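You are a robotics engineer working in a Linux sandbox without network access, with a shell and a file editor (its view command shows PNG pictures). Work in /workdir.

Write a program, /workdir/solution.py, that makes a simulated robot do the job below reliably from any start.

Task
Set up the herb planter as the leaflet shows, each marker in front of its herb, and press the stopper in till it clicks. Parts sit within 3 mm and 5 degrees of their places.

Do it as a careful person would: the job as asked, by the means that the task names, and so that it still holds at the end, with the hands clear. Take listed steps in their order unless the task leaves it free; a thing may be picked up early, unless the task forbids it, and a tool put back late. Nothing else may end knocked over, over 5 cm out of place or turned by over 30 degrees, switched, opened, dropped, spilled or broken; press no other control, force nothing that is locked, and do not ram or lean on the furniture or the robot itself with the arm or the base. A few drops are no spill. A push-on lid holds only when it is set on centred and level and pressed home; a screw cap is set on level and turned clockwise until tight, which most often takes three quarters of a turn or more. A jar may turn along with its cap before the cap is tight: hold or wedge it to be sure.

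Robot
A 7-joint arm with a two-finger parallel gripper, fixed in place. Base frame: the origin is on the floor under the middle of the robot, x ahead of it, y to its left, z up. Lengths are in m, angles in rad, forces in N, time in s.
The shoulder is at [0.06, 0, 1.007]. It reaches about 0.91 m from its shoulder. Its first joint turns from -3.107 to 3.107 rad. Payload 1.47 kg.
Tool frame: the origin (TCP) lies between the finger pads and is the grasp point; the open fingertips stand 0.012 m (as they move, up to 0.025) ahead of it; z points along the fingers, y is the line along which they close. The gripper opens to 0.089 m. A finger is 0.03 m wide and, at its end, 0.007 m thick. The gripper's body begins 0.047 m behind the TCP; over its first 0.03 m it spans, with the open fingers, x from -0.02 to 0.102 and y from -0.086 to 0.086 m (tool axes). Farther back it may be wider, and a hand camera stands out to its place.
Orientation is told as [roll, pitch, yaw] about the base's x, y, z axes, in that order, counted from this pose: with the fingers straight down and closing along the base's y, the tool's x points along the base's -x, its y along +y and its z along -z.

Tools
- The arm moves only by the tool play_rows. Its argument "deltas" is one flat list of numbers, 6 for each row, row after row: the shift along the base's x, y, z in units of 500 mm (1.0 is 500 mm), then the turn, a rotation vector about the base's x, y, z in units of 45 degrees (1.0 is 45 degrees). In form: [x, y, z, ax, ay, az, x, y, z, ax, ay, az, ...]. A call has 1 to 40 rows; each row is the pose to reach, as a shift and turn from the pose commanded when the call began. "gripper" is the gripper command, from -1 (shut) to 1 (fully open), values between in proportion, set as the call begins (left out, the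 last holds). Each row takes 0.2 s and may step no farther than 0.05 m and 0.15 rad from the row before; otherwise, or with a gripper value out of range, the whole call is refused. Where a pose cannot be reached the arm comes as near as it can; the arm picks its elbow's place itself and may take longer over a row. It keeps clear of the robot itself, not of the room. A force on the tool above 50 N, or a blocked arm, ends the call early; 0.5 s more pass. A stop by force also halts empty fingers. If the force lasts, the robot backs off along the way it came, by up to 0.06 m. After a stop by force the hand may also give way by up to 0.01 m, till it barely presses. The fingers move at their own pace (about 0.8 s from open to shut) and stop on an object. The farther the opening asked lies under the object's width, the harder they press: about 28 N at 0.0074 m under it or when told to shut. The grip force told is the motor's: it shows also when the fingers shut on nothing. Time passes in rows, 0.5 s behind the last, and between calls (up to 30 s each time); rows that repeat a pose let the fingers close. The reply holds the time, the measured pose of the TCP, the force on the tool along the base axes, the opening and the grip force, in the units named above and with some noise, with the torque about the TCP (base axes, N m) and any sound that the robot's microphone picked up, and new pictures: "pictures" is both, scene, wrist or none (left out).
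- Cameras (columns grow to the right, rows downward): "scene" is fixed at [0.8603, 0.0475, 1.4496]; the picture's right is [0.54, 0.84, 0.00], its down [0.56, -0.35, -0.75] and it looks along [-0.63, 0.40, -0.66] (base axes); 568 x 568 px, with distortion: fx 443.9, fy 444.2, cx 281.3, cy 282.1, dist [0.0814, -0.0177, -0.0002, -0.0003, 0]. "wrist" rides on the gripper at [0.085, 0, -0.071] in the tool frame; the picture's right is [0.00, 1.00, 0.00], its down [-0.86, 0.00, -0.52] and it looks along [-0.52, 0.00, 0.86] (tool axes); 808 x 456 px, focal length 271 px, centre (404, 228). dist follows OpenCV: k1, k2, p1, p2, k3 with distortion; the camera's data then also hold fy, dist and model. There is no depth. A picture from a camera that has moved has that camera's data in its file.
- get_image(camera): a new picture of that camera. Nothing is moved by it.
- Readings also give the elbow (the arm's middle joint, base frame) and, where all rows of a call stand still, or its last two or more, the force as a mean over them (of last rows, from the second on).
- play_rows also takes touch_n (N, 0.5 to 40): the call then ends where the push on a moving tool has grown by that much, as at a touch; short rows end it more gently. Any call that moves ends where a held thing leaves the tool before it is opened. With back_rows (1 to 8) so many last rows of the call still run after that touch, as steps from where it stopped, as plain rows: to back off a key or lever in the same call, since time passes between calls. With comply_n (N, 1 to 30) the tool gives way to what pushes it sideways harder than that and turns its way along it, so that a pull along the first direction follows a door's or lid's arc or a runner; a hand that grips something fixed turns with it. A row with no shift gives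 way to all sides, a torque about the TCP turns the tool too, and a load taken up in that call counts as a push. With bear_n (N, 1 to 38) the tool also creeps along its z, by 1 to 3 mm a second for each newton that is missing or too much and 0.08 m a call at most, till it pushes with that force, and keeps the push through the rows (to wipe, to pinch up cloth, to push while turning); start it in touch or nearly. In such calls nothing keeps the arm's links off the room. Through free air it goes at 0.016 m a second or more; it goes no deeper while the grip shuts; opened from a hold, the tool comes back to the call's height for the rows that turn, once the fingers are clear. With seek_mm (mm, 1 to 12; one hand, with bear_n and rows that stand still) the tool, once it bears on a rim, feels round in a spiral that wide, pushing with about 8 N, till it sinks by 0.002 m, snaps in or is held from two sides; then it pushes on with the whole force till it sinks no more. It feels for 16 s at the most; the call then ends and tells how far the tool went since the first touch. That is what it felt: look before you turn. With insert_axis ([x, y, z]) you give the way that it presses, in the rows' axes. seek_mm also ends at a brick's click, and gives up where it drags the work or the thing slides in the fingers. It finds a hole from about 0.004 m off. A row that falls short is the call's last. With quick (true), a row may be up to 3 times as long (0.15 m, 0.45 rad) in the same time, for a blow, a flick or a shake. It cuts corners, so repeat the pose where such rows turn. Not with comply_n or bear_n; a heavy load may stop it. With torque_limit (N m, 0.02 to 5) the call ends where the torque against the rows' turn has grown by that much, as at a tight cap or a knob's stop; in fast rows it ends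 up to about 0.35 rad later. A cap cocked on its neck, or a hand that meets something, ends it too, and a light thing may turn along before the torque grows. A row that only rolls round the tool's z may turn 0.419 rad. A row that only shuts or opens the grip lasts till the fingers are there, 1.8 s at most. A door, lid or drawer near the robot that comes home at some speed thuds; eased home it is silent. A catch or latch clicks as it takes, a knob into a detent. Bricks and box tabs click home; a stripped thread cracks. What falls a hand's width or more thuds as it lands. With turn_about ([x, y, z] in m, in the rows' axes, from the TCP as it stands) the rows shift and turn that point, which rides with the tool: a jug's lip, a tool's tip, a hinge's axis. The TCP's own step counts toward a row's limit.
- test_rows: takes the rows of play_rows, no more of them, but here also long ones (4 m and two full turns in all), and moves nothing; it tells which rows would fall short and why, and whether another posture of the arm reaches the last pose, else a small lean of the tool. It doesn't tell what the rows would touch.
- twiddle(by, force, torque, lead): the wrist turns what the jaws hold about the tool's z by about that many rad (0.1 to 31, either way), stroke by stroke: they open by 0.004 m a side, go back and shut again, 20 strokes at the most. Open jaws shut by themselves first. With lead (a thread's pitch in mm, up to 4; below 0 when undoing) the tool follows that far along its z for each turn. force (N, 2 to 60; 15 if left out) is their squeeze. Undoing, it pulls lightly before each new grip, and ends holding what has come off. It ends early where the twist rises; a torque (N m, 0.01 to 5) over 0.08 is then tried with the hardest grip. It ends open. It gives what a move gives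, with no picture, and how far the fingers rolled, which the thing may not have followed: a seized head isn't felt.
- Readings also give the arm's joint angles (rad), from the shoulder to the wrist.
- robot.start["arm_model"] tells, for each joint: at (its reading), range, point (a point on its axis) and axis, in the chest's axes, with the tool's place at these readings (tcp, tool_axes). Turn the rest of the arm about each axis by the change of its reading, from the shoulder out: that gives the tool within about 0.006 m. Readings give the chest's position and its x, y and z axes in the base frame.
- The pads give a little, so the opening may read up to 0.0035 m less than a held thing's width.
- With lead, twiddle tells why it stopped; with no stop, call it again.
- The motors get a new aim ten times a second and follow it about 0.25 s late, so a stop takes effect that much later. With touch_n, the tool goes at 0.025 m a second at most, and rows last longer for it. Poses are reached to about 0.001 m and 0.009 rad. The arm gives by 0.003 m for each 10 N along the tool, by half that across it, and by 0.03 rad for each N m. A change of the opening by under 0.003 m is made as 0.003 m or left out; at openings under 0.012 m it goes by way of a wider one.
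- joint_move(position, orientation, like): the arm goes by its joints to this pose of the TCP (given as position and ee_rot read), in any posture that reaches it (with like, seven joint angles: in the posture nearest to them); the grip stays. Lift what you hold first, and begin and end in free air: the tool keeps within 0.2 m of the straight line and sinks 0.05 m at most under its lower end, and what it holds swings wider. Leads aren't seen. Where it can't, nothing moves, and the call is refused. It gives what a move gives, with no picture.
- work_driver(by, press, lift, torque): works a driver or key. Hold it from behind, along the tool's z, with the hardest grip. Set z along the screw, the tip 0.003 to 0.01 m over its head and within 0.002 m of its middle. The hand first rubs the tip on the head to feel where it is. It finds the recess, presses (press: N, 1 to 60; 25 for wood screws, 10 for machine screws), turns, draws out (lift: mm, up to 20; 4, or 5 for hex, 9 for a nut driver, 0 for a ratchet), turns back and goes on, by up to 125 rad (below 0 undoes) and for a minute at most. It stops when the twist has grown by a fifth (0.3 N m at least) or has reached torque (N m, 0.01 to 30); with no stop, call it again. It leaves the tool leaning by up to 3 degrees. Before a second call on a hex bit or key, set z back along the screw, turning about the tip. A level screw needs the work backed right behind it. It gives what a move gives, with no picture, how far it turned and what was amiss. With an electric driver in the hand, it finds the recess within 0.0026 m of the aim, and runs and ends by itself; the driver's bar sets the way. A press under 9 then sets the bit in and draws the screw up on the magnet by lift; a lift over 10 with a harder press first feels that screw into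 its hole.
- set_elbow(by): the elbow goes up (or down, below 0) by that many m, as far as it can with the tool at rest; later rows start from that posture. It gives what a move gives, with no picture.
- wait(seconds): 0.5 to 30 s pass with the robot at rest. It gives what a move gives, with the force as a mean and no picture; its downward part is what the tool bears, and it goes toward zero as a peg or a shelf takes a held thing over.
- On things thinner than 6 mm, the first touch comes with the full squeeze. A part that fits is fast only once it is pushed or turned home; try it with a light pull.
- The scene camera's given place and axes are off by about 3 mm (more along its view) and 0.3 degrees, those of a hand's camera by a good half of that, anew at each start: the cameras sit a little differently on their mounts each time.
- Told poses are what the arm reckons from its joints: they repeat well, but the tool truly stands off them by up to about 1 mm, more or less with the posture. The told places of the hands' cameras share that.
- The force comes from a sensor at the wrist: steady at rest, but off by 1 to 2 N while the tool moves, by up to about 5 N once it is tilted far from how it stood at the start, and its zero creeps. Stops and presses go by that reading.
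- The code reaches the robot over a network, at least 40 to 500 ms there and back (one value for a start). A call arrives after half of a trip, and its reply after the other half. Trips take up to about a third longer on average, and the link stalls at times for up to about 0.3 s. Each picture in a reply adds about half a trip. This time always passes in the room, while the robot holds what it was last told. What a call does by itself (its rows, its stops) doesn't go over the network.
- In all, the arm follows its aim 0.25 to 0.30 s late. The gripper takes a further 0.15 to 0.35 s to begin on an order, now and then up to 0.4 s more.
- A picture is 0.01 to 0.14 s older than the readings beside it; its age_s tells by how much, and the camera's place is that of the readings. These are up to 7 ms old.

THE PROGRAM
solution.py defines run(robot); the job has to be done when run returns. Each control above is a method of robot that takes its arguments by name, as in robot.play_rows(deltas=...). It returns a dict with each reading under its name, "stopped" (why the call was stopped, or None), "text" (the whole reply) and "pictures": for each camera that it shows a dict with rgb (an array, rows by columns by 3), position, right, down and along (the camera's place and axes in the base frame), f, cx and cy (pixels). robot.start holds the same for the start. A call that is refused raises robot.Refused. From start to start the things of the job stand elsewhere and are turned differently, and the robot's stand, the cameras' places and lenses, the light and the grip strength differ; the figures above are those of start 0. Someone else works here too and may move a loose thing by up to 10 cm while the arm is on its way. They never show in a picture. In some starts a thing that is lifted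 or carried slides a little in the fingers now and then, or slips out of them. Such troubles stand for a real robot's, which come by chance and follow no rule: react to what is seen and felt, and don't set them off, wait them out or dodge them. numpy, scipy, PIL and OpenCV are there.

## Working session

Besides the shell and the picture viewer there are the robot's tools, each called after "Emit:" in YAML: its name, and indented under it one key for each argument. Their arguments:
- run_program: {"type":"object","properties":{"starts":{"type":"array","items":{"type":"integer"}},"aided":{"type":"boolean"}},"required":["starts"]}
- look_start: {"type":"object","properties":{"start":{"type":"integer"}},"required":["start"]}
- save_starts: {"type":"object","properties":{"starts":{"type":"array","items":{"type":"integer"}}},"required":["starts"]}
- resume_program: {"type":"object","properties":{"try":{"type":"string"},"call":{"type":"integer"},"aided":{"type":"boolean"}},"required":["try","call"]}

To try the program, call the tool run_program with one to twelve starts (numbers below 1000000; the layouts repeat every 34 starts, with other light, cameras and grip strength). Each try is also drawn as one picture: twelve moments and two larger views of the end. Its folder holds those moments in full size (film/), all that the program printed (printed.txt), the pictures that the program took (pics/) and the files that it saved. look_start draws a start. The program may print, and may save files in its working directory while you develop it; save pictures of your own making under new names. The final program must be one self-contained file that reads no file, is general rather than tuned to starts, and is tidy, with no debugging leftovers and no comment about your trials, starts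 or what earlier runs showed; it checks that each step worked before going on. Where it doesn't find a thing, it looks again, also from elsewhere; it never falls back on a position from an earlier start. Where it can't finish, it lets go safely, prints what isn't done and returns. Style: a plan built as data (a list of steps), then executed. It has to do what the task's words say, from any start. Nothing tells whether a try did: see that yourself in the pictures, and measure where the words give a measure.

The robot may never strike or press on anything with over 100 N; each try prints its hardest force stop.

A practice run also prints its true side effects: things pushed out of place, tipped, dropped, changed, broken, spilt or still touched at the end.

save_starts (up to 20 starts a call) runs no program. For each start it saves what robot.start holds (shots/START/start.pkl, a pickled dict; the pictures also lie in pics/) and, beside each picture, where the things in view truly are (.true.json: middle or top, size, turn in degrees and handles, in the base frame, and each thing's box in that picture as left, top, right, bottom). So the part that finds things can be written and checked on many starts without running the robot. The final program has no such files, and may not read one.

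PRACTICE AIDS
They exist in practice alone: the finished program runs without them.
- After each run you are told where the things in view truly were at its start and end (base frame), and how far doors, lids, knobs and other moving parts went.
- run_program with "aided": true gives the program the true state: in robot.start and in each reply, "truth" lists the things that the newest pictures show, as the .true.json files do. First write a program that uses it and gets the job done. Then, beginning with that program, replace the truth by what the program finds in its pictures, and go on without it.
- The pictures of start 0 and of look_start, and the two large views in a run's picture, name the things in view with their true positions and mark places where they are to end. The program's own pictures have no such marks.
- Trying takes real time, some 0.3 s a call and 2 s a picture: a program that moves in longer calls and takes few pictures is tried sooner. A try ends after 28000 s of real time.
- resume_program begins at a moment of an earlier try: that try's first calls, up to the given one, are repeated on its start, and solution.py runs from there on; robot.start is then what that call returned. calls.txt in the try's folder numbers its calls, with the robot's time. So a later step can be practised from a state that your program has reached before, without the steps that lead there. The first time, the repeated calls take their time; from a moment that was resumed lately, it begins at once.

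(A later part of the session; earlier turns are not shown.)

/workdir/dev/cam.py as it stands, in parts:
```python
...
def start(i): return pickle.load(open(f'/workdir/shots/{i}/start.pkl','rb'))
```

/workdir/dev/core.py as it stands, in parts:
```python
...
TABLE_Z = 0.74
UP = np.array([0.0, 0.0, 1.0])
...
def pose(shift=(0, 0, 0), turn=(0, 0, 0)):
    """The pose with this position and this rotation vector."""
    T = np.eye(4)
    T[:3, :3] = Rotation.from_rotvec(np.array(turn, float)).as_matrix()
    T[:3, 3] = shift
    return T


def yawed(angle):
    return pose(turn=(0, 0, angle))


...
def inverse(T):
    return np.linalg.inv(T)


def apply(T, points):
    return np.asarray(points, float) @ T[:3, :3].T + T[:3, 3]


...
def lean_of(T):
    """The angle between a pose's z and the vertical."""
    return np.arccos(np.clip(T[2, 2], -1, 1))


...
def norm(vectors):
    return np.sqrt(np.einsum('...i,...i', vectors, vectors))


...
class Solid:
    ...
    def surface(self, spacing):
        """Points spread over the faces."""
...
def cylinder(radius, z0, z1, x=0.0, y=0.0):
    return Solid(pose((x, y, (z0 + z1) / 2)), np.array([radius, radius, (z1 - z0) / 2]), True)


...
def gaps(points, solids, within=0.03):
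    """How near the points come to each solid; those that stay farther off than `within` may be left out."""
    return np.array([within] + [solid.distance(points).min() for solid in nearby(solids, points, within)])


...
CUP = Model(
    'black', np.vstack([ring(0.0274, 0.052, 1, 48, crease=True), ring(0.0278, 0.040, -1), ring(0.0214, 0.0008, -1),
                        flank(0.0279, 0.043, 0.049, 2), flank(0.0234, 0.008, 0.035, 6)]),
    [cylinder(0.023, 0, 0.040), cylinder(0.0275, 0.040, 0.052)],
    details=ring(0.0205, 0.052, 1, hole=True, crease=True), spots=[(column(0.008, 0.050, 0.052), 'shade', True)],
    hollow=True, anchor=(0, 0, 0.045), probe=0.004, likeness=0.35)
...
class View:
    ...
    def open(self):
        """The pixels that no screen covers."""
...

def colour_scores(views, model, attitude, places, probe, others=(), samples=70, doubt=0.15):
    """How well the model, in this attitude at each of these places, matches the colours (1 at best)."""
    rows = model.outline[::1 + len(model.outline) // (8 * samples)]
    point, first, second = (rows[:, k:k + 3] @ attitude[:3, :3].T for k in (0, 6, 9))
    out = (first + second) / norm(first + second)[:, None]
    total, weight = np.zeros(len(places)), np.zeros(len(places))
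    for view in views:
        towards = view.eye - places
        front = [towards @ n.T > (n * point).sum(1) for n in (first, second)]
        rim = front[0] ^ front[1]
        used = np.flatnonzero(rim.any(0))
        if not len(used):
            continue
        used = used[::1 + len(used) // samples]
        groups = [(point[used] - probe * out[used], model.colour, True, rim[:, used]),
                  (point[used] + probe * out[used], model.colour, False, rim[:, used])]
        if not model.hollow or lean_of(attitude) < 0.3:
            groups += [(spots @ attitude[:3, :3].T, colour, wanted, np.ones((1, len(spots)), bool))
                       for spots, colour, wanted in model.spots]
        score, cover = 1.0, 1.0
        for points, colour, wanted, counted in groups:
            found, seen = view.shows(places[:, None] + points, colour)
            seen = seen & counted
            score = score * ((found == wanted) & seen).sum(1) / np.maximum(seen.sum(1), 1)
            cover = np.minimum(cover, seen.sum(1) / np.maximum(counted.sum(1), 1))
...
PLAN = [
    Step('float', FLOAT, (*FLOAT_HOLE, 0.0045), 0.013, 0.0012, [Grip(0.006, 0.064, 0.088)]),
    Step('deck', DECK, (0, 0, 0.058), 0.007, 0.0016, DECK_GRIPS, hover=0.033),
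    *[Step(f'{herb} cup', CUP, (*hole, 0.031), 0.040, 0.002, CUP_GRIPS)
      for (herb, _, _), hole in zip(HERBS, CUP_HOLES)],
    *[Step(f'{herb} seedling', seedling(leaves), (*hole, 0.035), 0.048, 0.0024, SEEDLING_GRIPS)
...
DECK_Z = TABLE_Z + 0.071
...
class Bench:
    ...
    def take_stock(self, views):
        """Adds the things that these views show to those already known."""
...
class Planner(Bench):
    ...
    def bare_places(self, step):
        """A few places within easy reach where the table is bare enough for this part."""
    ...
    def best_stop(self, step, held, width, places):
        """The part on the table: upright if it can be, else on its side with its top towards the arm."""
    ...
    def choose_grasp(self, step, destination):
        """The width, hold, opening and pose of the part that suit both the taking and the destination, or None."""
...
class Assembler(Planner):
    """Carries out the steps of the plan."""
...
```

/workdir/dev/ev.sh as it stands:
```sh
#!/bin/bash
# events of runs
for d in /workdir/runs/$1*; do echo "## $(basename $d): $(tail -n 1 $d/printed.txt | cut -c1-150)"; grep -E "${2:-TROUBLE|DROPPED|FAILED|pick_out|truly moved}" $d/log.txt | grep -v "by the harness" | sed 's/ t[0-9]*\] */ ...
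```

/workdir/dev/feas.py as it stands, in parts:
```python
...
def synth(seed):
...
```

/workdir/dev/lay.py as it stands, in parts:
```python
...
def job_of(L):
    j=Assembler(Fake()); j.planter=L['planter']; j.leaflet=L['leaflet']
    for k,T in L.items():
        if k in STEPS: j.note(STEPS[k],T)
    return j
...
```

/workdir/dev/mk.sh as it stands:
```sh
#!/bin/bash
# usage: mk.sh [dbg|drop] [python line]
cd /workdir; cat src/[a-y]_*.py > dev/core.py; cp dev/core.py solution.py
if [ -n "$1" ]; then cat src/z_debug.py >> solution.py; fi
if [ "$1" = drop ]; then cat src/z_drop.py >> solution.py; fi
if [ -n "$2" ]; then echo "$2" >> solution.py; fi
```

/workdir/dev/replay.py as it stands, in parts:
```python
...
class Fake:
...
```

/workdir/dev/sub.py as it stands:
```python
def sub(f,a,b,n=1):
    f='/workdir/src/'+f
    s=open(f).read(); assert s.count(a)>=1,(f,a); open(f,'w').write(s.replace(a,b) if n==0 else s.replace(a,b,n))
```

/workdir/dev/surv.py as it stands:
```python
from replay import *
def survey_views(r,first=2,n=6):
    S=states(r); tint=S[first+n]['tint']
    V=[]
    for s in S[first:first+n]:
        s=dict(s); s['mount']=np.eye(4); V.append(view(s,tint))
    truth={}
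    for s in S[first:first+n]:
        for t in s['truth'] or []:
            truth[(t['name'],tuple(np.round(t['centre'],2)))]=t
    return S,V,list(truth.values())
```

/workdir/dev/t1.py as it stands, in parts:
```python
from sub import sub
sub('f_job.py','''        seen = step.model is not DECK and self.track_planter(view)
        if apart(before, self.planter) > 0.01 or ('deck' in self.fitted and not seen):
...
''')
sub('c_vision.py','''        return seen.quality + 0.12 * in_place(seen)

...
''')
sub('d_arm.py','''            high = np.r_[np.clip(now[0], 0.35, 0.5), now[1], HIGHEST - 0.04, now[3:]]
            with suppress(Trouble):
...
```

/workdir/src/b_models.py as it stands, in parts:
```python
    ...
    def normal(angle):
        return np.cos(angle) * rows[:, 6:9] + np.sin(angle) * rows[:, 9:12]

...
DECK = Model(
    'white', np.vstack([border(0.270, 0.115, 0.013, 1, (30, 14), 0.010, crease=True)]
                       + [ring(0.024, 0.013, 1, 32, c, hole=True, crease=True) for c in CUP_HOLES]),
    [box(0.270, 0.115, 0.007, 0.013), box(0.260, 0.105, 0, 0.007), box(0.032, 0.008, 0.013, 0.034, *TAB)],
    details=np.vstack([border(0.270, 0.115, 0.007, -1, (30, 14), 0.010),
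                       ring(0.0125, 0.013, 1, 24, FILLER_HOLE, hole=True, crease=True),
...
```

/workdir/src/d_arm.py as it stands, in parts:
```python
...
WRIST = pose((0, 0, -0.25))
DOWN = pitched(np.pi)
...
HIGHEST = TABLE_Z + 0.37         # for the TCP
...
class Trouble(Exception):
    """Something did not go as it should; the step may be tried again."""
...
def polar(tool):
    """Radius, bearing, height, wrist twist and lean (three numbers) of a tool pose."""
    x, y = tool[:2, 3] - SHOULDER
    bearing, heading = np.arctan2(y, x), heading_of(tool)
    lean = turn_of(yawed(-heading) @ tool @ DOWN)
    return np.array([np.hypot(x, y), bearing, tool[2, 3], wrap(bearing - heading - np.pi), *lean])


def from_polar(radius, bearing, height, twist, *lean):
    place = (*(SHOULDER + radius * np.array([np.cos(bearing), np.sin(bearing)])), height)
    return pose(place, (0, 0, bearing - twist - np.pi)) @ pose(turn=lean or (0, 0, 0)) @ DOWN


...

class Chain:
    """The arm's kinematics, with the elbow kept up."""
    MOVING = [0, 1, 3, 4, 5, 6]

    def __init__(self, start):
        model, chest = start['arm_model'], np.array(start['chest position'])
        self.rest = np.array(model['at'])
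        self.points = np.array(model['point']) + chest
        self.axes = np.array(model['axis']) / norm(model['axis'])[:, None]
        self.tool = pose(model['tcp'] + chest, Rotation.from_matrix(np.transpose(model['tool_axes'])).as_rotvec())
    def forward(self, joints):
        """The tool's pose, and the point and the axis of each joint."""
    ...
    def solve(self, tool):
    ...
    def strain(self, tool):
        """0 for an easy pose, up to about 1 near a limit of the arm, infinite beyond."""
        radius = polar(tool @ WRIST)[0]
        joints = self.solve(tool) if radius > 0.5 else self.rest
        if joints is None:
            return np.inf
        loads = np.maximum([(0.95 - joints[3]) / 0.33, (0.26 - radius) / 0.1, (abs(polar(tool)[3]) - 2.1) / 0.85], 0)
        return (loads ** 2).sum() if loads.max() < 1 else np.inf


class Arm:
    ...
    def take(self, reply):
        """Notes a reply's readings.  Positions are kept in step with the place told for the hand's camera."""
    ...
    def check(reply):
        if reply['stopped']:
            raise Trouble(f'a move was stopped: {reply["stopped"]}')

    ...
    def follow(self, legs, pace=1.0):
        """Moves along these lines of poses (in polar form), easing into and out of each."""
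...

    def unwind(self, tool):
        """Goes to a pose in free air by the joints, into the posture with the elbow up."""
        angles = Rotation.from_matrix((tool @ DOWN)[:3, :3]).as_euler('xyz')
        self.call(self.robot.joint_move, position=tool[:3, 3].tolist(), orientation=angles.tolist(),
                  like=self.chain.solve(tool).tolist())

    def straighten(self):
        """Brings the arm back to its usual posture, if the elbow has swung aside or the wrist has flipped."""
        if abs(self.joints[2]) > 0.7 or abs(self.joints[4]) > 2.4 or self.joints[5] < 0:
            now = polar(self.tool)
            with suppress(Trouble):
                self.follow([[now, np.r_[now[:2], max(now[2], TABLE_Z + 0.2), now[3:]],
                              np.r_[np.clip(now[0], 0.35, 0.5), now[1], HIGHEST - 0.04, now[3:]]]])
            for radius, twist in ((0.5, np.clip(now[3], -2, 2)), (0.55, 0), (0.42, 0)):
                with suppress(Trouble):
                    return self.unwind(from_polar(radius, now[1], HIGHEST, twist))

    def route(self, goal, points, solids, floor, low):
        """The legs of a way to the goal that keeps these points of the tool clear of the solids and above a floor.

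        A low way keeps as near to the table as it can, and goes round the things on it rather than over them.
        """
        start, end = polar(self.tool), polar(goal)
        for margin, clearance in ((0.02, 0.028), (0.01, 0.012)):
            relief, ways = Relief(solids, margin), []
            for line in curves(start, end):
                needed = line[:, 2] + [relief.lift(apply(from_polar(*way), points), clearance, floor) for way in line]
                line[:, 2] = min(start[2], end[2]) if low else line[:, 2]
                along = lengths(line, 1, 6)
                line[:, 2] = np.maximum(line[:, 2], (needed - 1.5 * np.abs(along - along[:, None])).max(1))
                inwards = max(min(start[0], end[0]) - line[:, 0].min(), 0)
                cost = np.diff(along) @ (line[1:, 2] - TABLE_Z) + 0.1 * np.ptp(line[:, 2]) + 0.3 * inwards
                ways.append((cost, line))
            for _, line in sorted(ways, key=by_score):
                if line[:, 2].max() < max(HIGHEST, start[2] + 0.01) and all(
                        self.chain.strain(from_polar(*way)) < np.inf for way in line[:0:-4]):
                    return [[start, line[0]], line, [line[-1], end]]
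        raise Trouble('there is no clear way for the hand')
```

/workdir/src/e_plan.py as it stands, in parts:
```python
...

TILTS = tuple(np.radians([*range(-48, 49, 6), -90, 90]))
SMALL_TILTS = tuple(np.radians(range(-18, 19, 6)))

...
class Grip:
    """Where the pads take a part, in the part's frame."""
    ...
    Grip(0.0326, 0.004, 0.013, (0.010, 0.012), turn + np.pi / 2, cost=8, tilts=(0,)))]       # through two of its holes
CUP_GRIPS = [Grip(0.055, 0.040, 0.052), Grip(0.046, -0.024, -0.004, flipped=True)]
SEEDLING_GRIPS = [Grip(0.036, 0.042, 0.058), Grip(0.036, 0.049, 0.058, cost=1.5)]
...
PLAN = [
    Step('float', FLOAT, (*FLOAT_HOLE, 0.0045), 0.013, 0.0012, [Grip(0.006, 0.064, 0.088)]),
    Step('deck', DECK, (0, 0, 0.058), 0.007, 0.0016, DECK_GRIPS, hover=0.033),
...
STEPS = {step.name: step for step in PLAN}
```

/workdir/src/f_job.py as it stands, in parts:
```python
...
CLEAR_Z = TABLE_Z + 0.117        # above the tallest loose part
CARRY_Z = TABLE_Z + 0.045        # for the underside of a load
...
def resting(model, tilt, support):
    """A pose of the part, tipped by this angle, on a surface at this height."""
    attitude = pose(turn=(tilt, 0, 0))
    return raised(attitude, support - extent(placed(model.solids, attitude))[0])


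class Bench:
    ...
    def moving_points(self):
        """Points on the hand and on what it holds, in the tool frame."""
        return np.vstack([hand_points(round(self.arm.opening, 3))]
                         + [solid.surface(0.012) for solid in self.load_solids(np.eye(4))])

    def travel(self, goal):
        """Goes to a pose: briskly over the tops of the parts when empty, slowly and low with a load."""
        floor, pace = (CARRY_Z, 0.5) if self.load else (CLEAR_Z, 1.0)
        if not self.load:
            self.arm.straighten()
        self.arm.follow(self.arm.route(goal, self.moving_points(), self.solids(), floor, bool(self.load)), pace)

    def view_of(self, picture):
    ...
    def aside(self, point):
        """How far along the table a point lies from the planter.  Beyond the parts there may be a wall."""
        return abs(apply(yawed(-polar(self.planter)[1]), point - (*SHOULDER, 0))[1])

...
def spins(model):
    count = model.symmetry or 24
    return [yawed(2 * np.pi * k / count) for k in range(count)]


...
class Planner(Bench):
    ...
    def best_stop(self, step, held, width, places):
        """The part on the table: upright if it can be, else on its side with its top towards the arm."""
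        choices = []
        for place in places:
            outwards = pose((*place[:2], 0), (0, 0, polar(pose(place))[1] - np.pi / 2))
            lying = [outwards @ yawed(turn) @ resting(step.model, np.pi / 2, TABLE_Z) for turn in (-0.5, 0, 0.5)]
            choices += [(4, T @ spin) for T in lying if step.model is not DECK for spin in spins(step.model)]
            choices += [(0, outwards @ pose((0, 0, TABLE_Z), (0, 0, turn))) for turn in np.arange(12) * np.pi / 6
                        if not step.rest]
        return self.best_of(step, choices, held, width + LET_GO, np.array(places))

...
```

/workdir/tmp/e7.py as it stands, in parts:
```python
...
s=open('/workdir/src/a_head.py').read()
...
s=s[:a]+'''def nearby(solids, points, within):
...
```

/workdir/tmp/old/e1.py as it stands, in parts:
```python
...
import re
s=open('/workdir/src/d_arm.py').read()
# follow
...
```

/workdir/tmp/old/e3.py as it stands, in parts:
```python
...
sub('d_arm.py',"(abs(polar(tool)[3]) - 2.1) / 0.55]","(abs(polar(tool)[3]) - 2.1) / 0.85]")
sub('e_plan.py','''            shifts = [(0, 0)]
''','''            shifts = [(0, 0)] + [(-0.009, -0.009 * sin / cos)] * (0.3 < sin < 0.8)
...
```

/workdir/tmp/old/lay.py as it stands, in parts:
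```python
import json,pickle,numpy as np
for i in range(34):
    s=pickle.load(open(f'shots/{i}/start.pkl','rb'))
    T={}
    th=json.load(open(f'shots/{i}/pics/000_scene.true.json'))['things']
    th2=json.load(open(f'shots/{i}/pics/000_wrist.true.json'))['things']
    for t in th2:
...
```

```bash
cd /workdir; cat > tmp/e.py <<'EOF'
from sub import sub
sub('c_vision.py','''    rows = model.outline[::1 + len(model.outline) // (8 * samples)]
''','''    rows = model.outline[np.argsort(np.arange(len(model.outline)) * 0.618 % 1)[:10 * samples]]      # evenly mixed
''')
sub('c_vision.py','''        used = np.flatnonzero(rim.any(0))
        if not len(used):
            continue
        used = used[::1 + len(used) // samples]
        groups = [(point[used] - probe * out[used], model.colour, True, rim[:, used]),
                  (point[used] + probe * out[used], model.colour, False, rim[:, used])]
''','''        used = np.argsort(~rim, axis=1, kind='stable')[:, :min(samples, rim.sum(1).max())]
        rim = np.take_along_axis(rim, used, 1)
        groups = [((point - probe * out)[used], model.colour, True, rim),
                  ((point + probe * out)[used], model.colour, False, rim)]
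''')
sub('c_vision.py','samples=70','samples=60')
EOF
dev/py tmp/e.py; dev/mk.sh
cat > dev/stock.py <<'EOF'
from surv import *
import core,time
TN = {'float': 'water level float', 'deck': 'planter deck', 'rosemary seedling': 'rosemary seedling', 'basil seedling': 'purple basil seedling',
       'thyme seedling': 'golden thyme seedling', 'stopper': 'filler stopper', 'planter': 'green herb planter'}
old=core.search; LOG=[]
def s2(views,model,rest,centre,radius,count=1,others=()):
    r=old(views,model,rest,centre,radius,4 if model is CUP else 2,others); LOG.append((model,r)); return r[:count]
core.search=s2
for r in sys.argv[1:]:
    S,V,T=survey_views(r); j=Assembler(Fake()); LOG.clear(); t0=time.time(); j.take_stock(V); out=[]
    for (m,res),name in zip(LOG,['planter','leaflet']+[s.name for s in PLAN]):
        if name=='leaflet': out.append('%.2f'%res[0][0]); continue
        n='planting cup' if name.endswith('cup') else TN.get(name,name); c=np.array([t['centre'][:2] for t in T if t['name']==n])
        good=[s for s,X in res if len(c) and norm(c-X[:2,3]).min()<0.015]; bad=[s for s,X in res if not len(c) or norm(c-X[:2,3]).min()>0.04]
        out.append('%2d/%-2d'%(100*max(good+[0]),100*max(bad+[0])))
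    print(r[-3:],' '.join(out),'%.0fs'%(time.time()-t0),flush=True)
EOF
L=$(ls runs | grep -E "^02[1235]"); (dev/py dev/stock.py $(echo "$L" | sed -n 1~2p) > tmp/o1.txt 2>&1 & dev/py dev/stock.py $(echo "$L" | sed -n 2~2p) > tmp/o2.txt 2>&1; wait); echo "    plant leaf float deck  cup   cup   cup   ros   bas   thy   mros  mbas  mthy  neck  stop"; cat tmp/o1.txt tmp/o2.txt
```

```text
    plant leaf float deck  cup   cup   cup   ros   bas   thy   mros  mbas  mthy  neck  stop
138 95/0  0.83 79/24 96/53 74/22 61/22 56/22 57/18 67/8  39/2  40/0  52/0  73/43 89/16 73/19 16s
144 96/60 0.89 45/20 96/58 51/22 47/22 47/22 64/8  87/3  44/3  44/0  57/0  63/43 83/18 72/42 14s
162 96/0  0.94 54/13 97/54 67/28 63/28 61/28 63/15 68/3  20/4  44/0  42/29 59/43 86/15 51/6  16s
170 93/0  0.91 55/17 97/52 68/23 58/23 58/23 75/5  58/4  54/2  49/0  70/0  67/50 66/15 70/38 17s
173 96/60 0.86 75/15 91/48 65/21 53/21 53/21 82/20 61/1  39/3  43/0  40/0  55/38 59/14 68/23 17s
186 94/0  0.93 83/20 97/55 57/23 56/23 55/23 54/15 77/0  64/2  42/0  44/0  62/43 75/12 82/37 15s
173 96/0  0.86 71/15 90/48 67/21 56/21 53/21 74/14 56/1  36/3  42/0  46/0  54/41 57/13 67/21 18s
192 89/56 0.75 59/22 93/48 54/18 53/18 48/19 45/24 55/0  25/0  48/0  61/32 65/41 79/16 56/30 13s
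200 90/0  0.55 47/17 96/50 64/21 63/21 61/21 74/28 44/3  30/3  39/0  36/0  60/48 70/15 61/23 17s
177 92/57 0.87 53/39 96/56 60/20 57/20 55/20 60/14 58/1  43/1  45/0  45/0  63/41 83/20 65/25 16s
180 96/0  0.93 49/34 96/53 66/25 59/25 54/25 51/10 52/3  43/1  41/0  51/0  66/44 53/20 57/34 15s
142 95/0  0.83 71/25 96/53 59/29 56/29 56/29 78/23 77/0  53/2  55/0  50/0  71/43 86/14 80/35 18s
152 91/0  0.93 72/20 97/58 64/21 61/21 59/21 71/7  75/0  60/4  47/0  45/29 66/42 89/14 81/32 14s
166 89/0  0.56 55/17 96/50 65/21 60/21 51/21 76/26 41/2  31/2  37/0  35/0  62/46 67/12 61/28 17s
171 94/60 0.95 76/39 89/54 70/29 59/29 55/29 59/20 45/2  33/2  46/0  61/31 66/47 85/22 78/33 17s
182 96/56 0.69 41/26 95/46 63/22 60/22 56/22 67/12 70/4  60/3  42/0  61/30 63/43 55/10 69/19 15s
200 88/0  0.55 53/23 96/50 70/20 67/20 60/20 78/26 44/2  32/3  36/0  36/0  59/48 74/12 60/23 17s
181 90/0  0.84 55/27 94/51 66/23 61/23 61/23 57/4  72/0  38/4  57/0  55/20 67/41 85/15 78/13 16s
198 95/0  0.78 64/24 97/54 62/0  61/19 42/22 68/4  82/3  35/0  53/0  71/30 58/43 67/14 84/28 16s
201 89/0  0.86 55/23 92/47 67/28 60/28 47/28 56/2  54/0  31/1  38/0  58/19 65/41 93/9  64/17 15s
179 96/62 0.83 82/23 97/47 62/0  60/19 58/19 62/8  44/0  38/0  44/0  59/24 54/40 78/14 67/10 14s
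183 90/62 0.85 51/26 96/53 71/28 69/28 59/28 49/11 59/1  52/1  37/0  41/35 62/40 87/14 59/27 17s
```

```bash
cd /workdir; W=210 dev/ev.sh 025_start180 "TROUBLE|DROPPED|FAILED|pick_out|choose_grasp|unwind" | tail -50
```

```text
## 025_start180: Not done: thyme cup, rosemary seedling, basil seedling, thyme seedling, rosemary marker, basil marker, thyme marker, filler neck, stopper
[c1 p1] unwind (([0.48, 0.14, -0.01, 1.6, -0.0, 1.4, 1.57], 1.29), '[ 523.2 234.4 1059.3] h116.9 l0.2') 4.2s
[c38 p18] choose_grasp ('float', 0.006, 0.026, '[ 381.8 -209.8 828.8] h30.0 l0.0', [0.38, -0.58, 0.83, 2.04, -0.0, -0.0, 0.0], '[-0. 0. 88.8] r[ 0. 180. 0.]') 0.2s
[c41 p18] unwind (([-0.13, 0.09, 0.03, 1.53, -0.0, 1.52, 2.0], 1.2939), '[ 556.5 -50.5 1109.9] h59.7 l0.2') 1.8s
[c61 p25] choose_grasp ('deck', 0.008, 0.028, '[431.3 -50.1 780.9] h77.9 l0.0', [0.37, -0.13, 0.78, 1.65, -0.0, -0.0, -0.0], '[10. 50. 40.9] r[-180. 0. 0.]') 0.2s
[c75 p28] DROPPED deck at [385.8 -49.5 785.5] h-97.1 l0.1 planter frame [ -17.5 -136.5 86.7]
[c91 p34] pick_out ('deck', True, '[395.1 -32. 739.9] h-102.6 l0.0') 25.0s
[c91 p34] choose_grasp ('deck', 0.008, 0.028, '[441.7 -52.6 780.8] h77.4 l0.0', [0.39, -0.14, 0.78, 1.65, 0.0, -0.0, 0.0], '[10. 50. 40.9] r[-180. 0. 0.]') 0.2s
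[c116 p43] choose_grasp ('rosemary cup', 0.055, 0.075, '[514.5 355. 802.1] h105.0 l0.0', [0.58, 0.66, 0.8, 1.97, -0.0, -0.0, 0.0], '[-0. 0. 62.1] r[ 0. 180. 0.]') 1.8s
[c136 p49] choose_grasp ('basil cup', 0.055, 0.075, '[655.8 159.5 803.5] h75.0 l6.0', [0.62, 0.26, 0.8, 2.09, 0.0, 0.1, -0.0], '[ 1.1 0. 63.5] r[ -0. -174. -0.]') 2.3s
[c156 p55] choose_grasp ('thyme cup', 0.055, 0.075, '[426.3 293. 803.5] h-105.0 l6.0', [0.47, 0.67, 0.8, -0.63, 0.0, -0.1, -0.0], '[-1.1 0. 63.5] r[ 0. 174. 0.]') 2.2s
[c170 p58] DROPPED thyme cup at [613.3 156.3 787.5] h139.1 l0.2 planter frame [-203.4 78.8 110.6]
[c185 p64] pick_out ('thyme cup', True, '[542.7 168.7 761.1] h-96.8 l82.7') 22.0s
[c185 p64] choose_grasp ('thyme cup', 0.055, 0.075, '[498.6 131. 782.2] h48.3 l39.2', [0.46, 0.29, 0.78, 2.59, -0.35, -0.59, 0.11], '[14.4 0. 59.9] r[ -0. -132. -0.]') 0.7s
[c201 p67] TROUBLE the arm fell short of its aim ['place', 'travel', 'follow']
[c203 p67] TROUBLE a move was refused: it found no way there; nothing moved ['straighten', 'unwind', 'call']
[c203 p67] TROUBLE a move was refused: it found no way there; nothing moved ['straighten', 'unwind', 'call']
[c203 p67] TROUBLE a move was refused: it found no way there; nothing moved ['straighten', 'unwind', 'call']
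[c204 p67] TROUBLE the arm fell short of its aim ['place', 'travel', 'follow']
[c206 p67] TROUBLE the arm fell short of its aim ['recover', 'straighten', 'follow']
[c206 p67] TROUBLE a move was refused: it found no way there; nothing moved ['straighten', 'unwind', 'call']
[c206 p67] TROUBLE a move was refused: it found no way there; nothing moved ['straighten', 'unwind', 'call']
[c206 p67] TROUBLE a move was refused: it found no way there; nothing moved ['straighten', 'unwind', 'call']
[c207 p67] TROUBLE the arm fell short of its aim ['place', 'travel', 'follow']
[c209 p67] TROUBLE the arm fell short of its aim ['recover', 'straighten', 'follow']
[c209 p67] TROUBLE a move was refused: it found no way there; nothing moved ['straighten', 'unwind', 'call']
[c209 p67] TROUBLE a move was refused: it found no way there; nothing moved ['straighten', 'unwind', 'call']
[c209 p67] TROUBLE a move was refused: it found no way there; nothing moved ['straighten', 'unwind', 'call']
[c210 p67] TROUBLE the arm fell short of its aim ['place', 'travel', 'follow']
[c219 p68] unwind (([-0.39, 0.09, -0.21, 1.53, 0.02, 1.52, 1.6], 1.294), '[ 478.2 -273.6 1109.3] h54.5 l0.2') 5.9s
```

```bash
cd /workdir; cat dev/feas.py dev/lay.py; python3 -c "
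import pickle
s=pickle.load(open('shots/0/start.pkl','rb')); print(s['arm_model'])"
```

```text
from lay import *
import time
def synth(seed):
    rng=np.random.default_rng(seed); L0=layout(seed%34)
    for _ in range(300):
        M=pose((*rng.uniform(-0.05,0.05,2),0)); L={k:M@T for k,T in L0.items()}
        u=rng.random(); L['planter']=L['planter']@yawed(rng.uniform(-.3,.3)+(np.pi if u<0.3 else rng.uniform(-3,3) if u<0.5 else 0))
        L['deck']=L['deck']@yawed(np.pi*(rng.random()<0.2))
        if max(polar(T)[0] for k,T in L.items() if k!='leaflet')>0.85 or polar(L['planter'])[0]>0.68 or min(polar(T)[0] for T in L.values())<0.2: continue
        j=job_of(L); pts=np.vstack([s.surface(0.01) for s in placed(PLANTER.solids,L['planter'])])
        if gaps(pts,j.solids(['planter'])).min()>0.012: return L
    return L0
def check(seed,verbose=False):
    j=job_of(synth(seed)); t=time.time(); out=[]
    j.arm.tool=survey_poses(polar(j.planter)[1])[2]
    for st in PLAN:
        g=j.choose_grasp(st,j.best_seat)
        if g is None:
            out.append('%s NONE r%.2f>%.2f'%(st.name,polar(j.loose[st.name])[0],polar(j.planter@pose(st.seat))[0])); seat=j.planter@pose(st.seat)
        else:
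            w,held,op,part=g; c,seat=j.best_seat(st,held,w); tool=part@inverse(held)
            try:
                j.arm.opening=op; j.arm.route(raised(tool,CLEAR_Z-apply(tool,hand_points(round(op,3)))[:,2].min()),j.moving_points(),j.solids(),CLEAR_Z,False)
                T=j.loose.pop(st.name); j.arm.tool=raised(tool,0.045); j.arm.opening=w; j.load,j.held=st,held
                goal=raised(seat,CLEAR_Z-seat[2,3])@inverse(held); j.arm.route(goal,j.moving_points(),j.solids(),CARRY_Z,True)
            except Trouble: out.append('%s NOWAY %s'%(st.name,bool(j.load)))
            j.arm.tool=raised(seat,CLEAR_Z-seat[2,3])@inverse(held); j.load=None
            room=gaps(apply(seat@inverse(held),hand_points(round(w+LET_GO,3))),j.solids([st.name])).min()
            lean=np.degrees(np.pi-lean_of(held))
            if room<0.002 or lean>31: out.append('%s lean%.0f room%.1f'%(st.name,lean,room*1000))
        j.loose.pop(st.name,None); j.fitted[st.name]=pose(st.seat)@yawed(heading_of(inverse(j.planter)@seat))
    print(seed,'r%.2f yaw%.0f'%(polar(j.planter)[0],np.degrees(wrap(heading_of(j.planter)-polar(j.planter)[1]+np.pi/2))),'%.0fs'%(time.time()-t),'; '.join(out),flush=True)
if __name__=='__main__':
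    for s in eval(sys.argv[1]): check(s)
from replay import *
import json
TN={'water level float':'float','planter deck':'deck','purple basil seedling':'basil seedling','golden thyme seedling':'thyme seedling','filler stopper':'stopper','green herb planter':'planter'}
def layout(n):
    th=[]
    for f in glob.glob('/workdir/shots/%d/pics/*.true.json'%n):
        for t in json.load(open(f))['things']:
            if not any(t['name']==u['name'] and t['centre']==u['centre'] for u in th): th.append(t)
    L={}; cups=iter(('rosemary cup','basil cup','thyme cup'))
    for t in th:
        k=next(cups) if t['name']=='planting cup' else TN.get(t['name'],t['name'])
        if k in STEPS or k in('planter','leaflet'):
            T=pose((*t['centre'][:2],TABLE_Z+(0.004 if 'marker' in k else 0)),(0,0,np.radians(t['yaw'])))
            L[k]=T@pose((0,-0.095,0)) if k=='leaflet' else T
    if 'leaflet' not in L and 'planter' in L:
        r,b=polar(L['planter'])[:2]; pts=np.vstack([s.surface(0.01) for k,T in L.items() for s in placed((STEPS[k].model if k in STEPS else PLANTER).solids,T)])
        for d in np.arange(0.09,0.5,0.02):
            L['leaflet']=pose(from_polar(r+d,b,TABLE_Z,0)[:3,3],(0,0,b-np.pi/2))
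            if gaps(pts,placed(LEAFLET.solids,L['leaflet']),0.1).min()>0.035: break
    return L
def job_of(L):
    j=Assembler(Fake()); j.planter=L['planter']; j.leaflet=L['leaflet']
    for k,T in L.items():
        if k in STEPS: j.note(STEPS[k],T)
    return j
if __name__=='__main__':
    R={}
    for n in range(34):
        L=layout(n); r,b=polar(L['planter'])[:2]
        for k,T in L.items(): R.setdefault(k.split()[-1],[]).append(polar(T)[0])
        R.setdefault('yaw',[]).append(np.degrees(wrap(heading_of(L['planter'])-b+np.pi/2))); R.setdefault('n',[]).append(len(L))
    for k,v in R.items(): v=np.sort(v); print(k,len(v),v[:3],np.median(v).round(2),v[-6:]) if k not in('yaw','n') else print(k,v.round().astype(int))
{'at': [0.75957, -0.22515, -0.10315, 2.02406, -0.02374, 1.34111, -2.47732], 'range': [[-3.05433, 3.05433], [-2.02458, 2.05949], [-3.05433, 3.05433], [-0.05236, 3.15905], [-3.05433, 3.05433], [-1.65806, 3.10669], [-3.05433, 3.05433]], 'point': [[0.06, 0.0, 0.0], [0.06, 0.0, 0.0], [0.0126, -0.045, 0.2856], [0.0532, -0.0139, 0.2973], [0.3308, 0.2012, 0.2948], [0.3308, 0.2012, 0.2948], [0.3907, 0.248, 0.1979]], 'axis': [[0.0, 0.0, 1.0], [-0.6886, 0.7252, 0.0], [-0.1618, -0.1537, 0.9748], [-0.6122, 0.7904, 0.023], [0.7667, 0.6004, -0.2273], [-0.6166, 0.7873, -0.0002], [0.0003, 0.0, -1.0]], 'slides': [False, False, False, False, False, False, False], 'tcp': [0.3907, 0.248, 0.0481], 'tool_axes': [[-1.0, -0.0002, -0.0003], [-0.0002, 1.0, 0.0], [0.0003, 0.0, -1.0]]}
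```

```bash
cd /workdir; awk '/c185 /{on=1} on' runs/025_start180/log.txt | grep -v "fit\|search" | cut -c1-230 | head -40; sed -n 195,222p runs/025_start180/calls.txt | cut -c1-200
```

```text
[c185 p64 t434]     identify rosemary cup 3 [513.1 136.6 767.5] q0.72 n312 [542.7 168.7 761.1] h-96.8 l82.7 TRUE d[0.4 0.7 0.6] yaw 141.0 tilt 83 3s
[c185 p64 t434]    pick_out ('thyme cup', True, '[542.7 168.7 761.1] h-96.8 l82.7') 22.0s
[c185 p64 t434]    choose_grasp ('thyme cup', 0.055, 0.075, '[498.6 131.  782.2] h48.3 l39.2', [0.46, 0.29, 0.78, 2.59, -0.35, -0.59, 0.11], '[14.4  0.  59.9] r[  -0. -132.   -0.]') 0.7s
[c186 p64 t440]    set_opening (0.075, 0.0748) 3.9s
[c189 p64 t451]    travel ('[498.6 131.  894.2] h48.3 l39.2', ([-0.19, -0.11, 0.68, 2.55, 1.69, -0.02, 1.0], 1.3031)) 9.2s
[c192 p65 t457]    lower ('50.4', 4, '[498.6 131.2 844.7] h48.5 l39.1', [-1.1, 1.7, 0.6]) 2.7s
[c195 p66 t463]    lower ('62.5', 4, '[498.3 130.3 781.5] h48.7 l39.5', [-1.2, 1.8, 0.9]) 3.0s
[c196 p66 t465]    set_opening (0, 0.0541) 2.5s
[c199 p67 t477]    truly slid planting cup [ 1.4  1.3 -1. ] tilt 46 w 0.0541
[c200 p67 t483]    truly slid planting cup [-0.3  0.4 -0.2] tilt 23 w 0.0541
[c201 p67 t484] TROUBLE the arm fell short of its aim ['place', 'travel', 'follow']
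[c203 p67 t487] TROUBLE a move was refused: it found no way there; nothing moved ['straighten', 'unwind', 'call']
[c203 p67 t487] TROUBLE a move was refused: it found no way there; nothing moved ['straighten', 'unwind', 'call']
[c203 p67 t487] TROUBLE a move was refused: it found no way there; nothing moved ['straighten', 'unwind', 'call']
[c203 p67 t487] ==  thyme cup
[c204 p67 t491]    truly slid planting cup [-0.2  0.3  0.1] tilt 19 w 0.0541
[c204 p67 t491] TROUBLE the arm fell short of its aim ['place', 'travel', 'follow']
[c206 p67 t494] TROUBLE the arm fell short of its aim ['recover', 'straighten', 'follow']
[c206 p67 t494] TROUBLE a move was refused: it found no way there; nothing moved ['straighten', 'unwind', 'call']
[c206 p67 t494] TROUBLE a move was refused: it found no way there; nothing moved ['straighten', 'unwind', 'call']
[c206 p67 t494] TROUBLE a move was refused: it found no way there; nothing moved ['straighten', 'unwind', 'call']
[c206 p67 t494] ==  thyme cup
[c207 p67 t497] TROUBLE the arm fell short of its aim ['place', 'travel', 'follow']
[c209 p67 t500] TROUBLE the arm fell short of its aim ['recover', 'straighten', 'follow']
[c209 p67 t500] TROUBLE a move was refused: it found no way there; nothing moved ['straighten', 'unwind', 'call']
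[c209 p67 t500] TROUBLE a move was refused: it found no way there; nothing moved ['straighten', 'unwind', 'call']
[c209 p67 t500] TROUBLE a move was refused: it found no way there; nothing moved ['straighten', 'unwind', 'call']
[c209 p67 t500] ==  thyme cup
[c210 p67 t504] TROUBLE the arm fell short of its aim ['place', 'travel', 'follow']
[c210 p67 t504]    bare_places [[363.0, 372.0, 740.0], [354.0, -207.0, 740.0], [357.0, -451.0, 740.0]] 0.2s
[c211 p67 t512]    truly slid planting cup [-1.1 -0.6  0.5] tilt 4 w 0.0541
[c212 p67 t516]    truly slid planting cup [ 0.   0.6 -0. ] tilt 0 w 0.0541
[c212 p67 t516]    travel ('[ 362.3 -196.9  916.2] h54.5 l47.4', ([-0.67, 0.6, 0.72, 1.96, 2.18, -1.53, -0.4], 1.2267)) 17.2s
[c215 p68 t524]    stop: stopped in row 23: the force on the tool changed by as much as was asked [] F [1.6, -1.2, -0.8] w 0.0541 [ 362.4 -197.4  800.6] h54.5 l47.4
[c215 p68 t524]    lower ('120.0', 3, '[ 362.4 -197.4  800.6] h54.5 l47.4', [1.6, -1.2, -0.8]) 9.7s
[c216 p68 t526]    set_opening (0.0631, 0.0627) 2.1s
[c219 p68 t538]    unwind (([-0.39, 0.09, -0.21, 1.53, 0.02, 1.52, 1.6], 1.294), '[ 478.2 -273.6 1109.3] h54.5 l0.2') 5.9s
[c220 p68 t540]    travel ('[ 362.3 -197.1  990. ] h54.6 l0.0', ([-0.38, -0.39, -0.17, 2.35, -0.08, 1.17, 1.68], 1.298)) 9.9s
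195 462.7 s play_rows
196 464.8 s play_rows
197 465.7 s play_rows
198 468.4 s play_rows
199 477.3 s play_rows
200 482.6 s play_rows
201 483.6 s play_rows
202 484.9 s play_rows
203 486.9 s play_rows
204 491.2 s play_rows
205 492.5 s play_rows
206 494.1 s play_rows
207 497.3 s play_rows
208 498.7 s play_rows
209 500.2 s play_rows
210 503.5 s play_rows
211 512.5 s play_rows
212 515.5 s play_rows
213 516.4 s play_rows
214 517.9 s play_rows
215 524.4 s play_rows
216 526.2 s play_rows
217 529.9 s play_rows
218 532.0 s play_rows
219 537.6 s joint_move
220 539.8 s play_rows
```

```bash
cd /workdir; cat > tmp/e.py <<'EOF'
from sub import sub
sub('d_arm.py','''class Chain:
''','''def wrist_bend(joints):
    """How far the tool is from pointing along the forearm or above it, where the wrist is apt to flip."""
    return np.hypot(max(joints[5] * np.cos(joints[4]), 0), joints[5] * np.sin(joints[4]))


class Chain:
''')
sub('d_arm.py','''        """0 for an easy pose, up to about 1 near a limit of the arm, infinite beyond."""
        radius = polar(tool @ WRIST)[0]
        joints = self.solve(tool) if radius > 0.5 else self.rest
        if joints is None:
            return np.inf
        loads = np.maximum([(0.95 - joints[3]) / 0.33, (0.26 - radius) / 0.1, (abs(polar(tool)[3]) - 2.1) / 0.85], 0)
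        return (loads ** 2).sum() if loads.max() < 1 else np.inf
''','''        """0 for an easy pose, 1 or more near a limit of the arm, infinite beyond."""
        radius = polar(tool @ WRIST)[0]
        joints = self.solve(tool) if radius > 0.5 or lean_of(tool @ DOWN) > 0.3 else self.rest
        if joints is None:
            return np.inf
        loads = np.maximum([(0.95 - joints[3]) / 0.33, (0.26 - radius) / 0.1, (abs(polar(tool)[3]) - 2.1) / 0.85], 0)
        return (loads ** 2).sum() + 3 * max(1 - wrist_bend(joints) / 0.6, 0) ** 2 if loads.max() < 1 else np.inf
''')
s=open('/workdir/src/d_arm.py').read()
a=s.index('    def unwind'); b=s.index('    def route')
s=s[:a]+'''    def unwind(self, tool):
        """Goes to a pose in free air by the joints, into the posture with the elbow up; in stages if need be."""
        goal = self.chain.solve(tool)
        for stages in (1, 3, 7):
            with suppress(self.robot.Refused):
                for joints in np.linspace(self.joints, goal, stages + 1)[1:]:
                    T = self.chain.forward(joints)[0] @ DOWN
                    angles = Rotation.from_matrix(T[:3, :3]).as_euler('xyz')
                    self.check(self.take(self.robot.joint_move(
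                        position=T[:3, 3].tolist(), orientation=angles.tolist(), like=joints.tolist())))
                return

    def straighten(self, elbow=True):
        """Brings the arm back to its usual posture, if the wrist is about to flip or the elbow has swung aside."""
        _, _, swing, _, roll, bend, _ = self.joints
        if bend < 0.3 or abs(roll) > 2 or (elbow and abs(swing) > 0.7):
            now = polar(self.tool)
            with suppress(Trouble):
                self.follow([[now, np.r_[now[:2], max(now[2], TABLE_Z + 0.2), now[3:]],
                              np.r_[np.clip(now[0], 0.35, 0.5), now[1], HIGHEST - 0.04, now[3:]]]])
            self.unwind(from_polar(0.46, now[1], HIGHEST - 0.02, np.clip(now[3], -2, 2)))

'''+s[b:]
a=s.index('            for _, line in sorted(ways, key=by_score):'); b=s.index("        raise Trouble('there is no clear way")
s=s[:a]+'''            best = (np.inf, None)
            for cost, line in sorted(ways, key=by_score):
                if cost < best[0] and line[:, 2].max() < max(HIGHEST, start[2] + 0.01):
                    strains = [self.chain.strain(from_polar(*way)) for way in line[:0:-4]]
                    best = min(best, (cost + 0.02 * (max(strains) - min(strains[0], 5)), line), key=by_score)
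            if best[0] < np.inf:
                return [[start, best[1][0]], best[1], [best[1][-1], end]]
'''+s[b:]
open('/workdir/src/d_arm.py','w').write(s)
sub('f_job.py','''        floor, pace = (CARRY_Z, 0.5) if self.load else (CLEAR_Z, 1.0)
        if not self.load:
            self.arm.straighten()
        self.arm.follow(self.arm.route(goal, self.moving_points(), self.solids(), floor, bool(self.load)), pace)
''','''        low = self.load is not None and len(self.loose) + len(self.fitted) == len(PLAN) - 1      # all else is known
        self.arm.straighten(elbow=not self.load)
        legs = self.arm.route(goal, self.moving_points(), self.solids(), CARRY_Z if low else CLEAR_Z, low)
        self.arm.follow(legs, 0.5 if self.load else 1.0)
''')
sub('f_job.py','''        """The part on the table: upright if it can be, else on its side with its top towards the arm."""
        choices = []
        for place in places:
            outwards = pose((*place[:2], 0), (0, 0, polar(pose(place))[1] - np.pi / 2))
            lying = [outwards @ yawed(turn) @ resting(step.model, np.pi / 2, TABLE_Z) for turn in (-0.5, 0, 0.5)]
            choices += [(4, T @ spin) for T in lying if step.model is not DECK for spin in spins(step.model)]
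            choices += [(0, outwards @ pose((0, 0, TABLE_Z), (0, 0, turn))) for turn in np.arange(12) * np.pi / 6
                        if not step.rest]
''','''        """The part on the table: upright if it can be, else lying across, with room for the hand beyond its top."""
        choices, solids = [], self.solids([step.name])
        for place in places:
            here = pose((*place[:2], 0), (0, 0, polar(pose(place))[1]))
            if not step.rest:
                choices += [(0, here @ pose((0, 0, TABLE_Z), (0, 0, turn))) for turn in np.arange(12) * np.pi / 6]
            for turn in (-0.4, 0, np.pi, np.pi + 0.4) if step.model is not DECK else ():
                T = here @ yawed(turn) @ resting(step.model, np.pi / 2, TABLE_Z)
                room = gaps(apply(T, [(0, 0, 0.08), (0, 0.03, 0.13)]), solids, 0.07).min()
                choices += [(4 + 100 * (0.07 - room), T @ spin) for spin in spins(step.model)]
''')
EOF
dev/py tmp/e.py; dev/mk.sh; cat > tmp/s2.py <<'EOF'
from lay import *
ch=Chain(Fake().start)
for r in (0.35,0.5,0.65):
  for z in (0.78,0.9):
    o=[]
    for ang in (0,30,60,90,180):
      for lean in (24,45):
        a=np.radians(ang); T=pose((0.06+r,0,z))@pose(turn=np.radians(lean)*np.array([np.sin(a),-np.cos(a),0]))@yawed(np.pi)@DOWN
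        j=ch.solve(T); o.append('%s/%s'%('-' if j is None else '%.2f'%wrist_bend(j),'%.1f'%ch.strain(T)))
    print(r,z,o)
EOF
dev/py tmp/s2.py
```

```text
0.35 0.78 ['0.00/3.0', '0.00/3.7', '0.17/1.5', '0.47/0.3', '0.45/0.2', '0.79/0.0', '0.68/0.0', '1.02/0.0', '1.01/0.0', '1.45/0.0']
0.35 0.9 ['0.37/0.4', '0.00/3.8', '0.52/0.1', '0.43/0.4', '0.79/0.0', '0.96/0.0', '1.02/0.0', '1.27/0.0', '1.35/0.0', '1.73/0.0']
0.5 0.78 ['0.00/3.0', '0.00/3.0', '0.22/1.2', '0.41/0.3', '0.52/0.1', '0.77/0.0', '0.80/0.0', '1.11/0.0', '1.27/0.0', '1.86/0.0']
0.5 0.9 ['0.30/0.7', '0.00/3.0', '0.46/0.2', '0.39/0.4', '0.76/0.0', '0.88/0.0', '1.06/0.0', '1.29/0.0', '1.54/0.0', '2.12/0.1']
0.65 0.78 ['0.20/1.3', '0.00/3.0', '0.39/0.4', '0.38/0.4', '0.71/0.0', '0.82/0.0', '1.06/0.0', '1.31/0.0', '-/inf', '-/inf']
0.65 0.9 ['0.46/0.2', '0.00/3.0', '0.61/0.0', '0.41/0.3', '0.92/0.0', '0.92/0.0', '1.28/0.0', '1.46/0.0', '-/inf', '-/inf']
```

```bash
cd /workdir; cat > tmp/e.py <<'EOF'
from sub import sub
sub('d_arm.py','''        if bend < 0.3 or abs(roll) > 2 or (elbow and abs(swing) > 0.7):''','''        if min(bend, bend * np.cos(roll)) < 0.05 or (elbow and abs(swing) > 0.7):''')
sub('e_plan.py','''CUP_GRIPS = [''','''FLOAT_GRIPS = [Grip(0.006, 0.064, 0.088), Grip(0.006, 0.040, 0.088, cost=3, tilts=TILTS[-3:])]
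CUP_GRIPS = [''')
sub('e_plan.py','''0.0012, [Grip(0.006, 0.064, 0.088)]),''','''0.0012, FLOAT_GRIPS),''')
EOF
dev/py tmp/e.py; dev/mk.sh; W=200 dev/ev.sh 025_start177 "TROUBLE|DROPPED|FAILED|pick_out|choose_grasp" | head -12; cat dev/drops.py | head -30
```

```text
## 025_start177: Not done: float
[c24 p12] choose_grasp ('float', 0.006, 0.026, '[496.1 205. 828.8] h90.0 l0.0', [0.48, 0.44, 0.83, 2.01, 0.0, -0.0, 0.0], '[-0. 0. 88.8] r[ 0. 180. 0.]') 0.3s
[c38 p15] DROPPED float at [516.9 398.2 832.4] h101.6 l0.3 planter frame [100.7 84.7 181.5]
[c54 p21] pick_out ('float', True, '[526.7 290.7 750.7] h48.5 l89.8') 17.1s
[c54 p21] choose_grasp ('float', None) 0.3s
[c54 p21] choose_grasp ('float', None) 0.3s
[c54 p21] TROUBLE the float cannot be reached ['persist', 'complete', 'pick']
[c69 p27] pick_out ('float', True, '[526.6 290.5 750.4] h92.1 l89.6') 18.3s
[c69 p27] choose_grasp ('float', None) 0.3s
[c69 p27] choose_grasp ('float', None) 0.3s
[c69 p27] TROUBLE the float cannot be reached ['persist', 'complete', 'pick']
[c85 p33] pick_out ('float', True, '[526.5 290.4 750.6] h115.9 l90.0') 18.4s
# the close looks of every pick_out, with the truth
from replay import *
import re
TN={'float':'water level float','deck':'planter deck','basil seedling':'purple basil seedling','thyme seedling':'golden thyme seedling','stopper':'filler stopper'}
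def cases(run):
    d=rundir(run); S=states(d); out=[]; seen=set()
    for l in open(d+'/log.txt'):
        m=re.match(r"\[c\d+ p(\d+) t\d+\]\s+(?:search|identify) (.*?) 3 ",l)
        if m and int(m[1]) not in seen:
            k=int(m[1]); seen.add(k); name=m[2]
            ss=S[k-2:k+1]
            if 'cup' in name: name=next((n for n in STEPS if 'cup' in n and n not in ss[-1]['loose'] and n not in ss[-1]['fitted']),name)
            tn='planting cup' if 'cup' in name else TN.get(name,name)
            aim=np.mean([s['tool'][:3,3] for s in ss],0)
            c=[t for s in ss for t in s['truth'] or [] if t['name']==tn]
            j=job_at(ss[-1]); kn=j.solids()
            c=[t for t in c if tn!='planting cup' or gaps(np.array([t['centre']]),kn).min()>-0.012 or not any('cup' in n for n in list(j.fitted)+list(j.loose))]
            if c:
                t=min(c,key=lambda t:norm(t['centre']-aim)); dist=np.mean([norm(t['centre']-view(s).eye) for s in ss])
                key=(name,tuple(np.round(np.array(t['centre'])/0.004)))
                if dist<0.26 and sum(o[0]==key for o in out)<2: out.append((key,k,name,t,ss,dist))
    return [o[1:] for o in out]
if __name__=='__main__':
    for r in sys.argv[1:]:
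        for k,name,t,ss,dist in cases(r): print(r,k,name,t['centre'],t['tilt'],t['yaw'],'%.2f'%dist)
```

```bash
cd /workdir; cat > dev/reach.py <<'EOF'
from feas import *
def case(seed,name):
    rng=np.random.default_rng(seed*7+1); j=job_of(synth(seed)); st=STEPS[name]
    for s in PLAN:
        if s is st: break
        j.loose.pop(s.name,None); j.fitted[s.name]=pose(s.seat)
    if name not in j.loose: return None
    a=j.loose.pop(name)[:3,3]; b=apply(j.planter,st.seat); solids=j.solids()
    body=np.vstack([s.surface(0.004) for s in st.model.solids]); mid=body.mean(0)
    for _ in range(200):
        p=a+(b-a)*rng.random()+rng.normal(0,0.03,3); loc=apply(inverse(j.planter),p)
        ondeck='deck' in j.fitted and abs(loc[0])<0.13 and abs(loc[1])<0.055
        tilt={'float':np.radians(95),'cup':np.radians(83)}.get(name.split()[-1],np.pi/2)
        T=yawed(rng.uniform(-4,4))@resting(st.model,tilt,DECK_Z if ondeck else TABLE_Z); T=pose((*(p-apply(T,mid))[:2],0))@T
        if gaps(apply(T,body),solids).min()>(-0.0005 if ondeck else 0.0005): break
    if not ondeck and 'marker' not in name and rng.random()<0.5:     # rolls on
        d=np.cross(T[:3,2],UP)*0.003*rng.choice((-1,1))
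        for _ in range(int(rng.uniform(0,50))):
            if gaps(apply(pose(d)@T,body),solids).min()<0.0005: break
            T=pose(d)@T
    j.loose[name]=T; j.vacated=[cylinder(1,0.7,0.8,0.4,0)]
    return j,st,ondeck
def outcome(j,st):
    if j.choose_grasp(st,j.best_seat): return 'D'
    places=j.bare_places(st); g=places and j.choose_grasp(st,partial(j.best_stop,places=places))
    if not g: return 'x'
    T=j.best_stop(st,g[1],g[0],places)[1]; keep=j.loose[st.name]; j.loose[st.name]=T
    r='S' if j.choose_grasp(st,j.best_seat) else 'y'; j.loose[st.name]=keep
    return r
if __name__=='__main__':
    for name in sys.argv[2:]:
        o=''; t=time.time(); bad=[]
        for seed in eval(sys.argv[1]):
            c=case(seed,name)
            if c: 
                r=outcome(*c[:2]); o+=r
                if r in 'xy': bad.append('%d%s%s'%(seed,r,'d' if c[2] else ''))
        print(name,o,' '.join(bad),'%.0fs'%(time.time()-t),flush=True)
EOF
cat > tmp/e.py <<'EOF'
from sub import sub
sub('e_plan.py','''TILTS = tuple(np.radians([*range(-48, 49, 6), -90, 90]))
''','''CROSSWISE = (-np.pi / 2, np.pi / 2)
TILTS = (*np.radians(range(-48, 49, 6)), *CROSSWISE)
''')
sub('e_plan.py',''', Grip(0.006, 0.040, 0.088, cost=3, tilts=TILTS[-3:])]''',''']''')
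EOF
dev/py tmp/e.py; dev/mk.sh; (timeout 560 dev/py dev/reach.py "range(50)" float "basil cup" "thyme seedling" > tmp/o1.txt 2>&1 & timeout 560 dev/py dev/reach.py "range(50)" "basil marker" "filler neck" "stopper" > tmp/o2.txt 2>&1; wait); cat tmp/o1.txt tmp/o2.txt
```

```text
float xxSxxxSxSSSSSxxxSSSxxSxSSxSxxxxxSxxSxSSSSxxxSSSxSx 0x 1x 3x 4x 5x 7x 13x 14x 15x 19x 20x 22x 25x 27x 28x 29x 30x 31x 33x 34x 36x 41x 42x 43x 47x 49x 42s
basil cup xSSSSSSDDSDSSDxSDSSSDDDSDSDDDSSxDDSSSDSDDSDSDDDxDS 0x 14x 31x 47x 159s
thyme seedling SDDSSDDDDSDDSDSSDSDSDDDDDDSSDDDDDSDDSDSDxSDDDDSDSD 40x 85s
basil marker xDDDxSyxySyDyyxxDxyDySyyDyyyxxDSyxyDDxxyyxyxDxxDxx 0x 4x 6y 7xd 8y 10y 12y 13y 14x 15xd 17xd 18y 20y 22y 23y 25y 26yd 27y 28xd 29x 32y 33x 34y 37xd 38x 39y 40y 41xd 42y 43x 45x 46x 48x 49xd 50s
filler neck xDDSDSSDSSSSDDDSSDSDDDDSDSSSDSDDxSSDSSDxSSSDSSSSSS 0x 32x 39x 98s
stopper yyyyyyyyyyyyyyxyyyyyyyxyxyxyyyyDyyyyxxyxDyyyyyxyyy 0y 1y 2y 3y 4y 5y 6y 7y 8y 9y 10y 11y 12y 13y 14x 15y 16y 17y 18y 19y 20y 21y 22x 23y 24x 25y 26x 27y 28yd 29yd 30y 32y 33y 34y 35y 36x 37x 38y 39xd 41y 42y 43y 44y 45y 46x 47y 48y 49yd 91s
```

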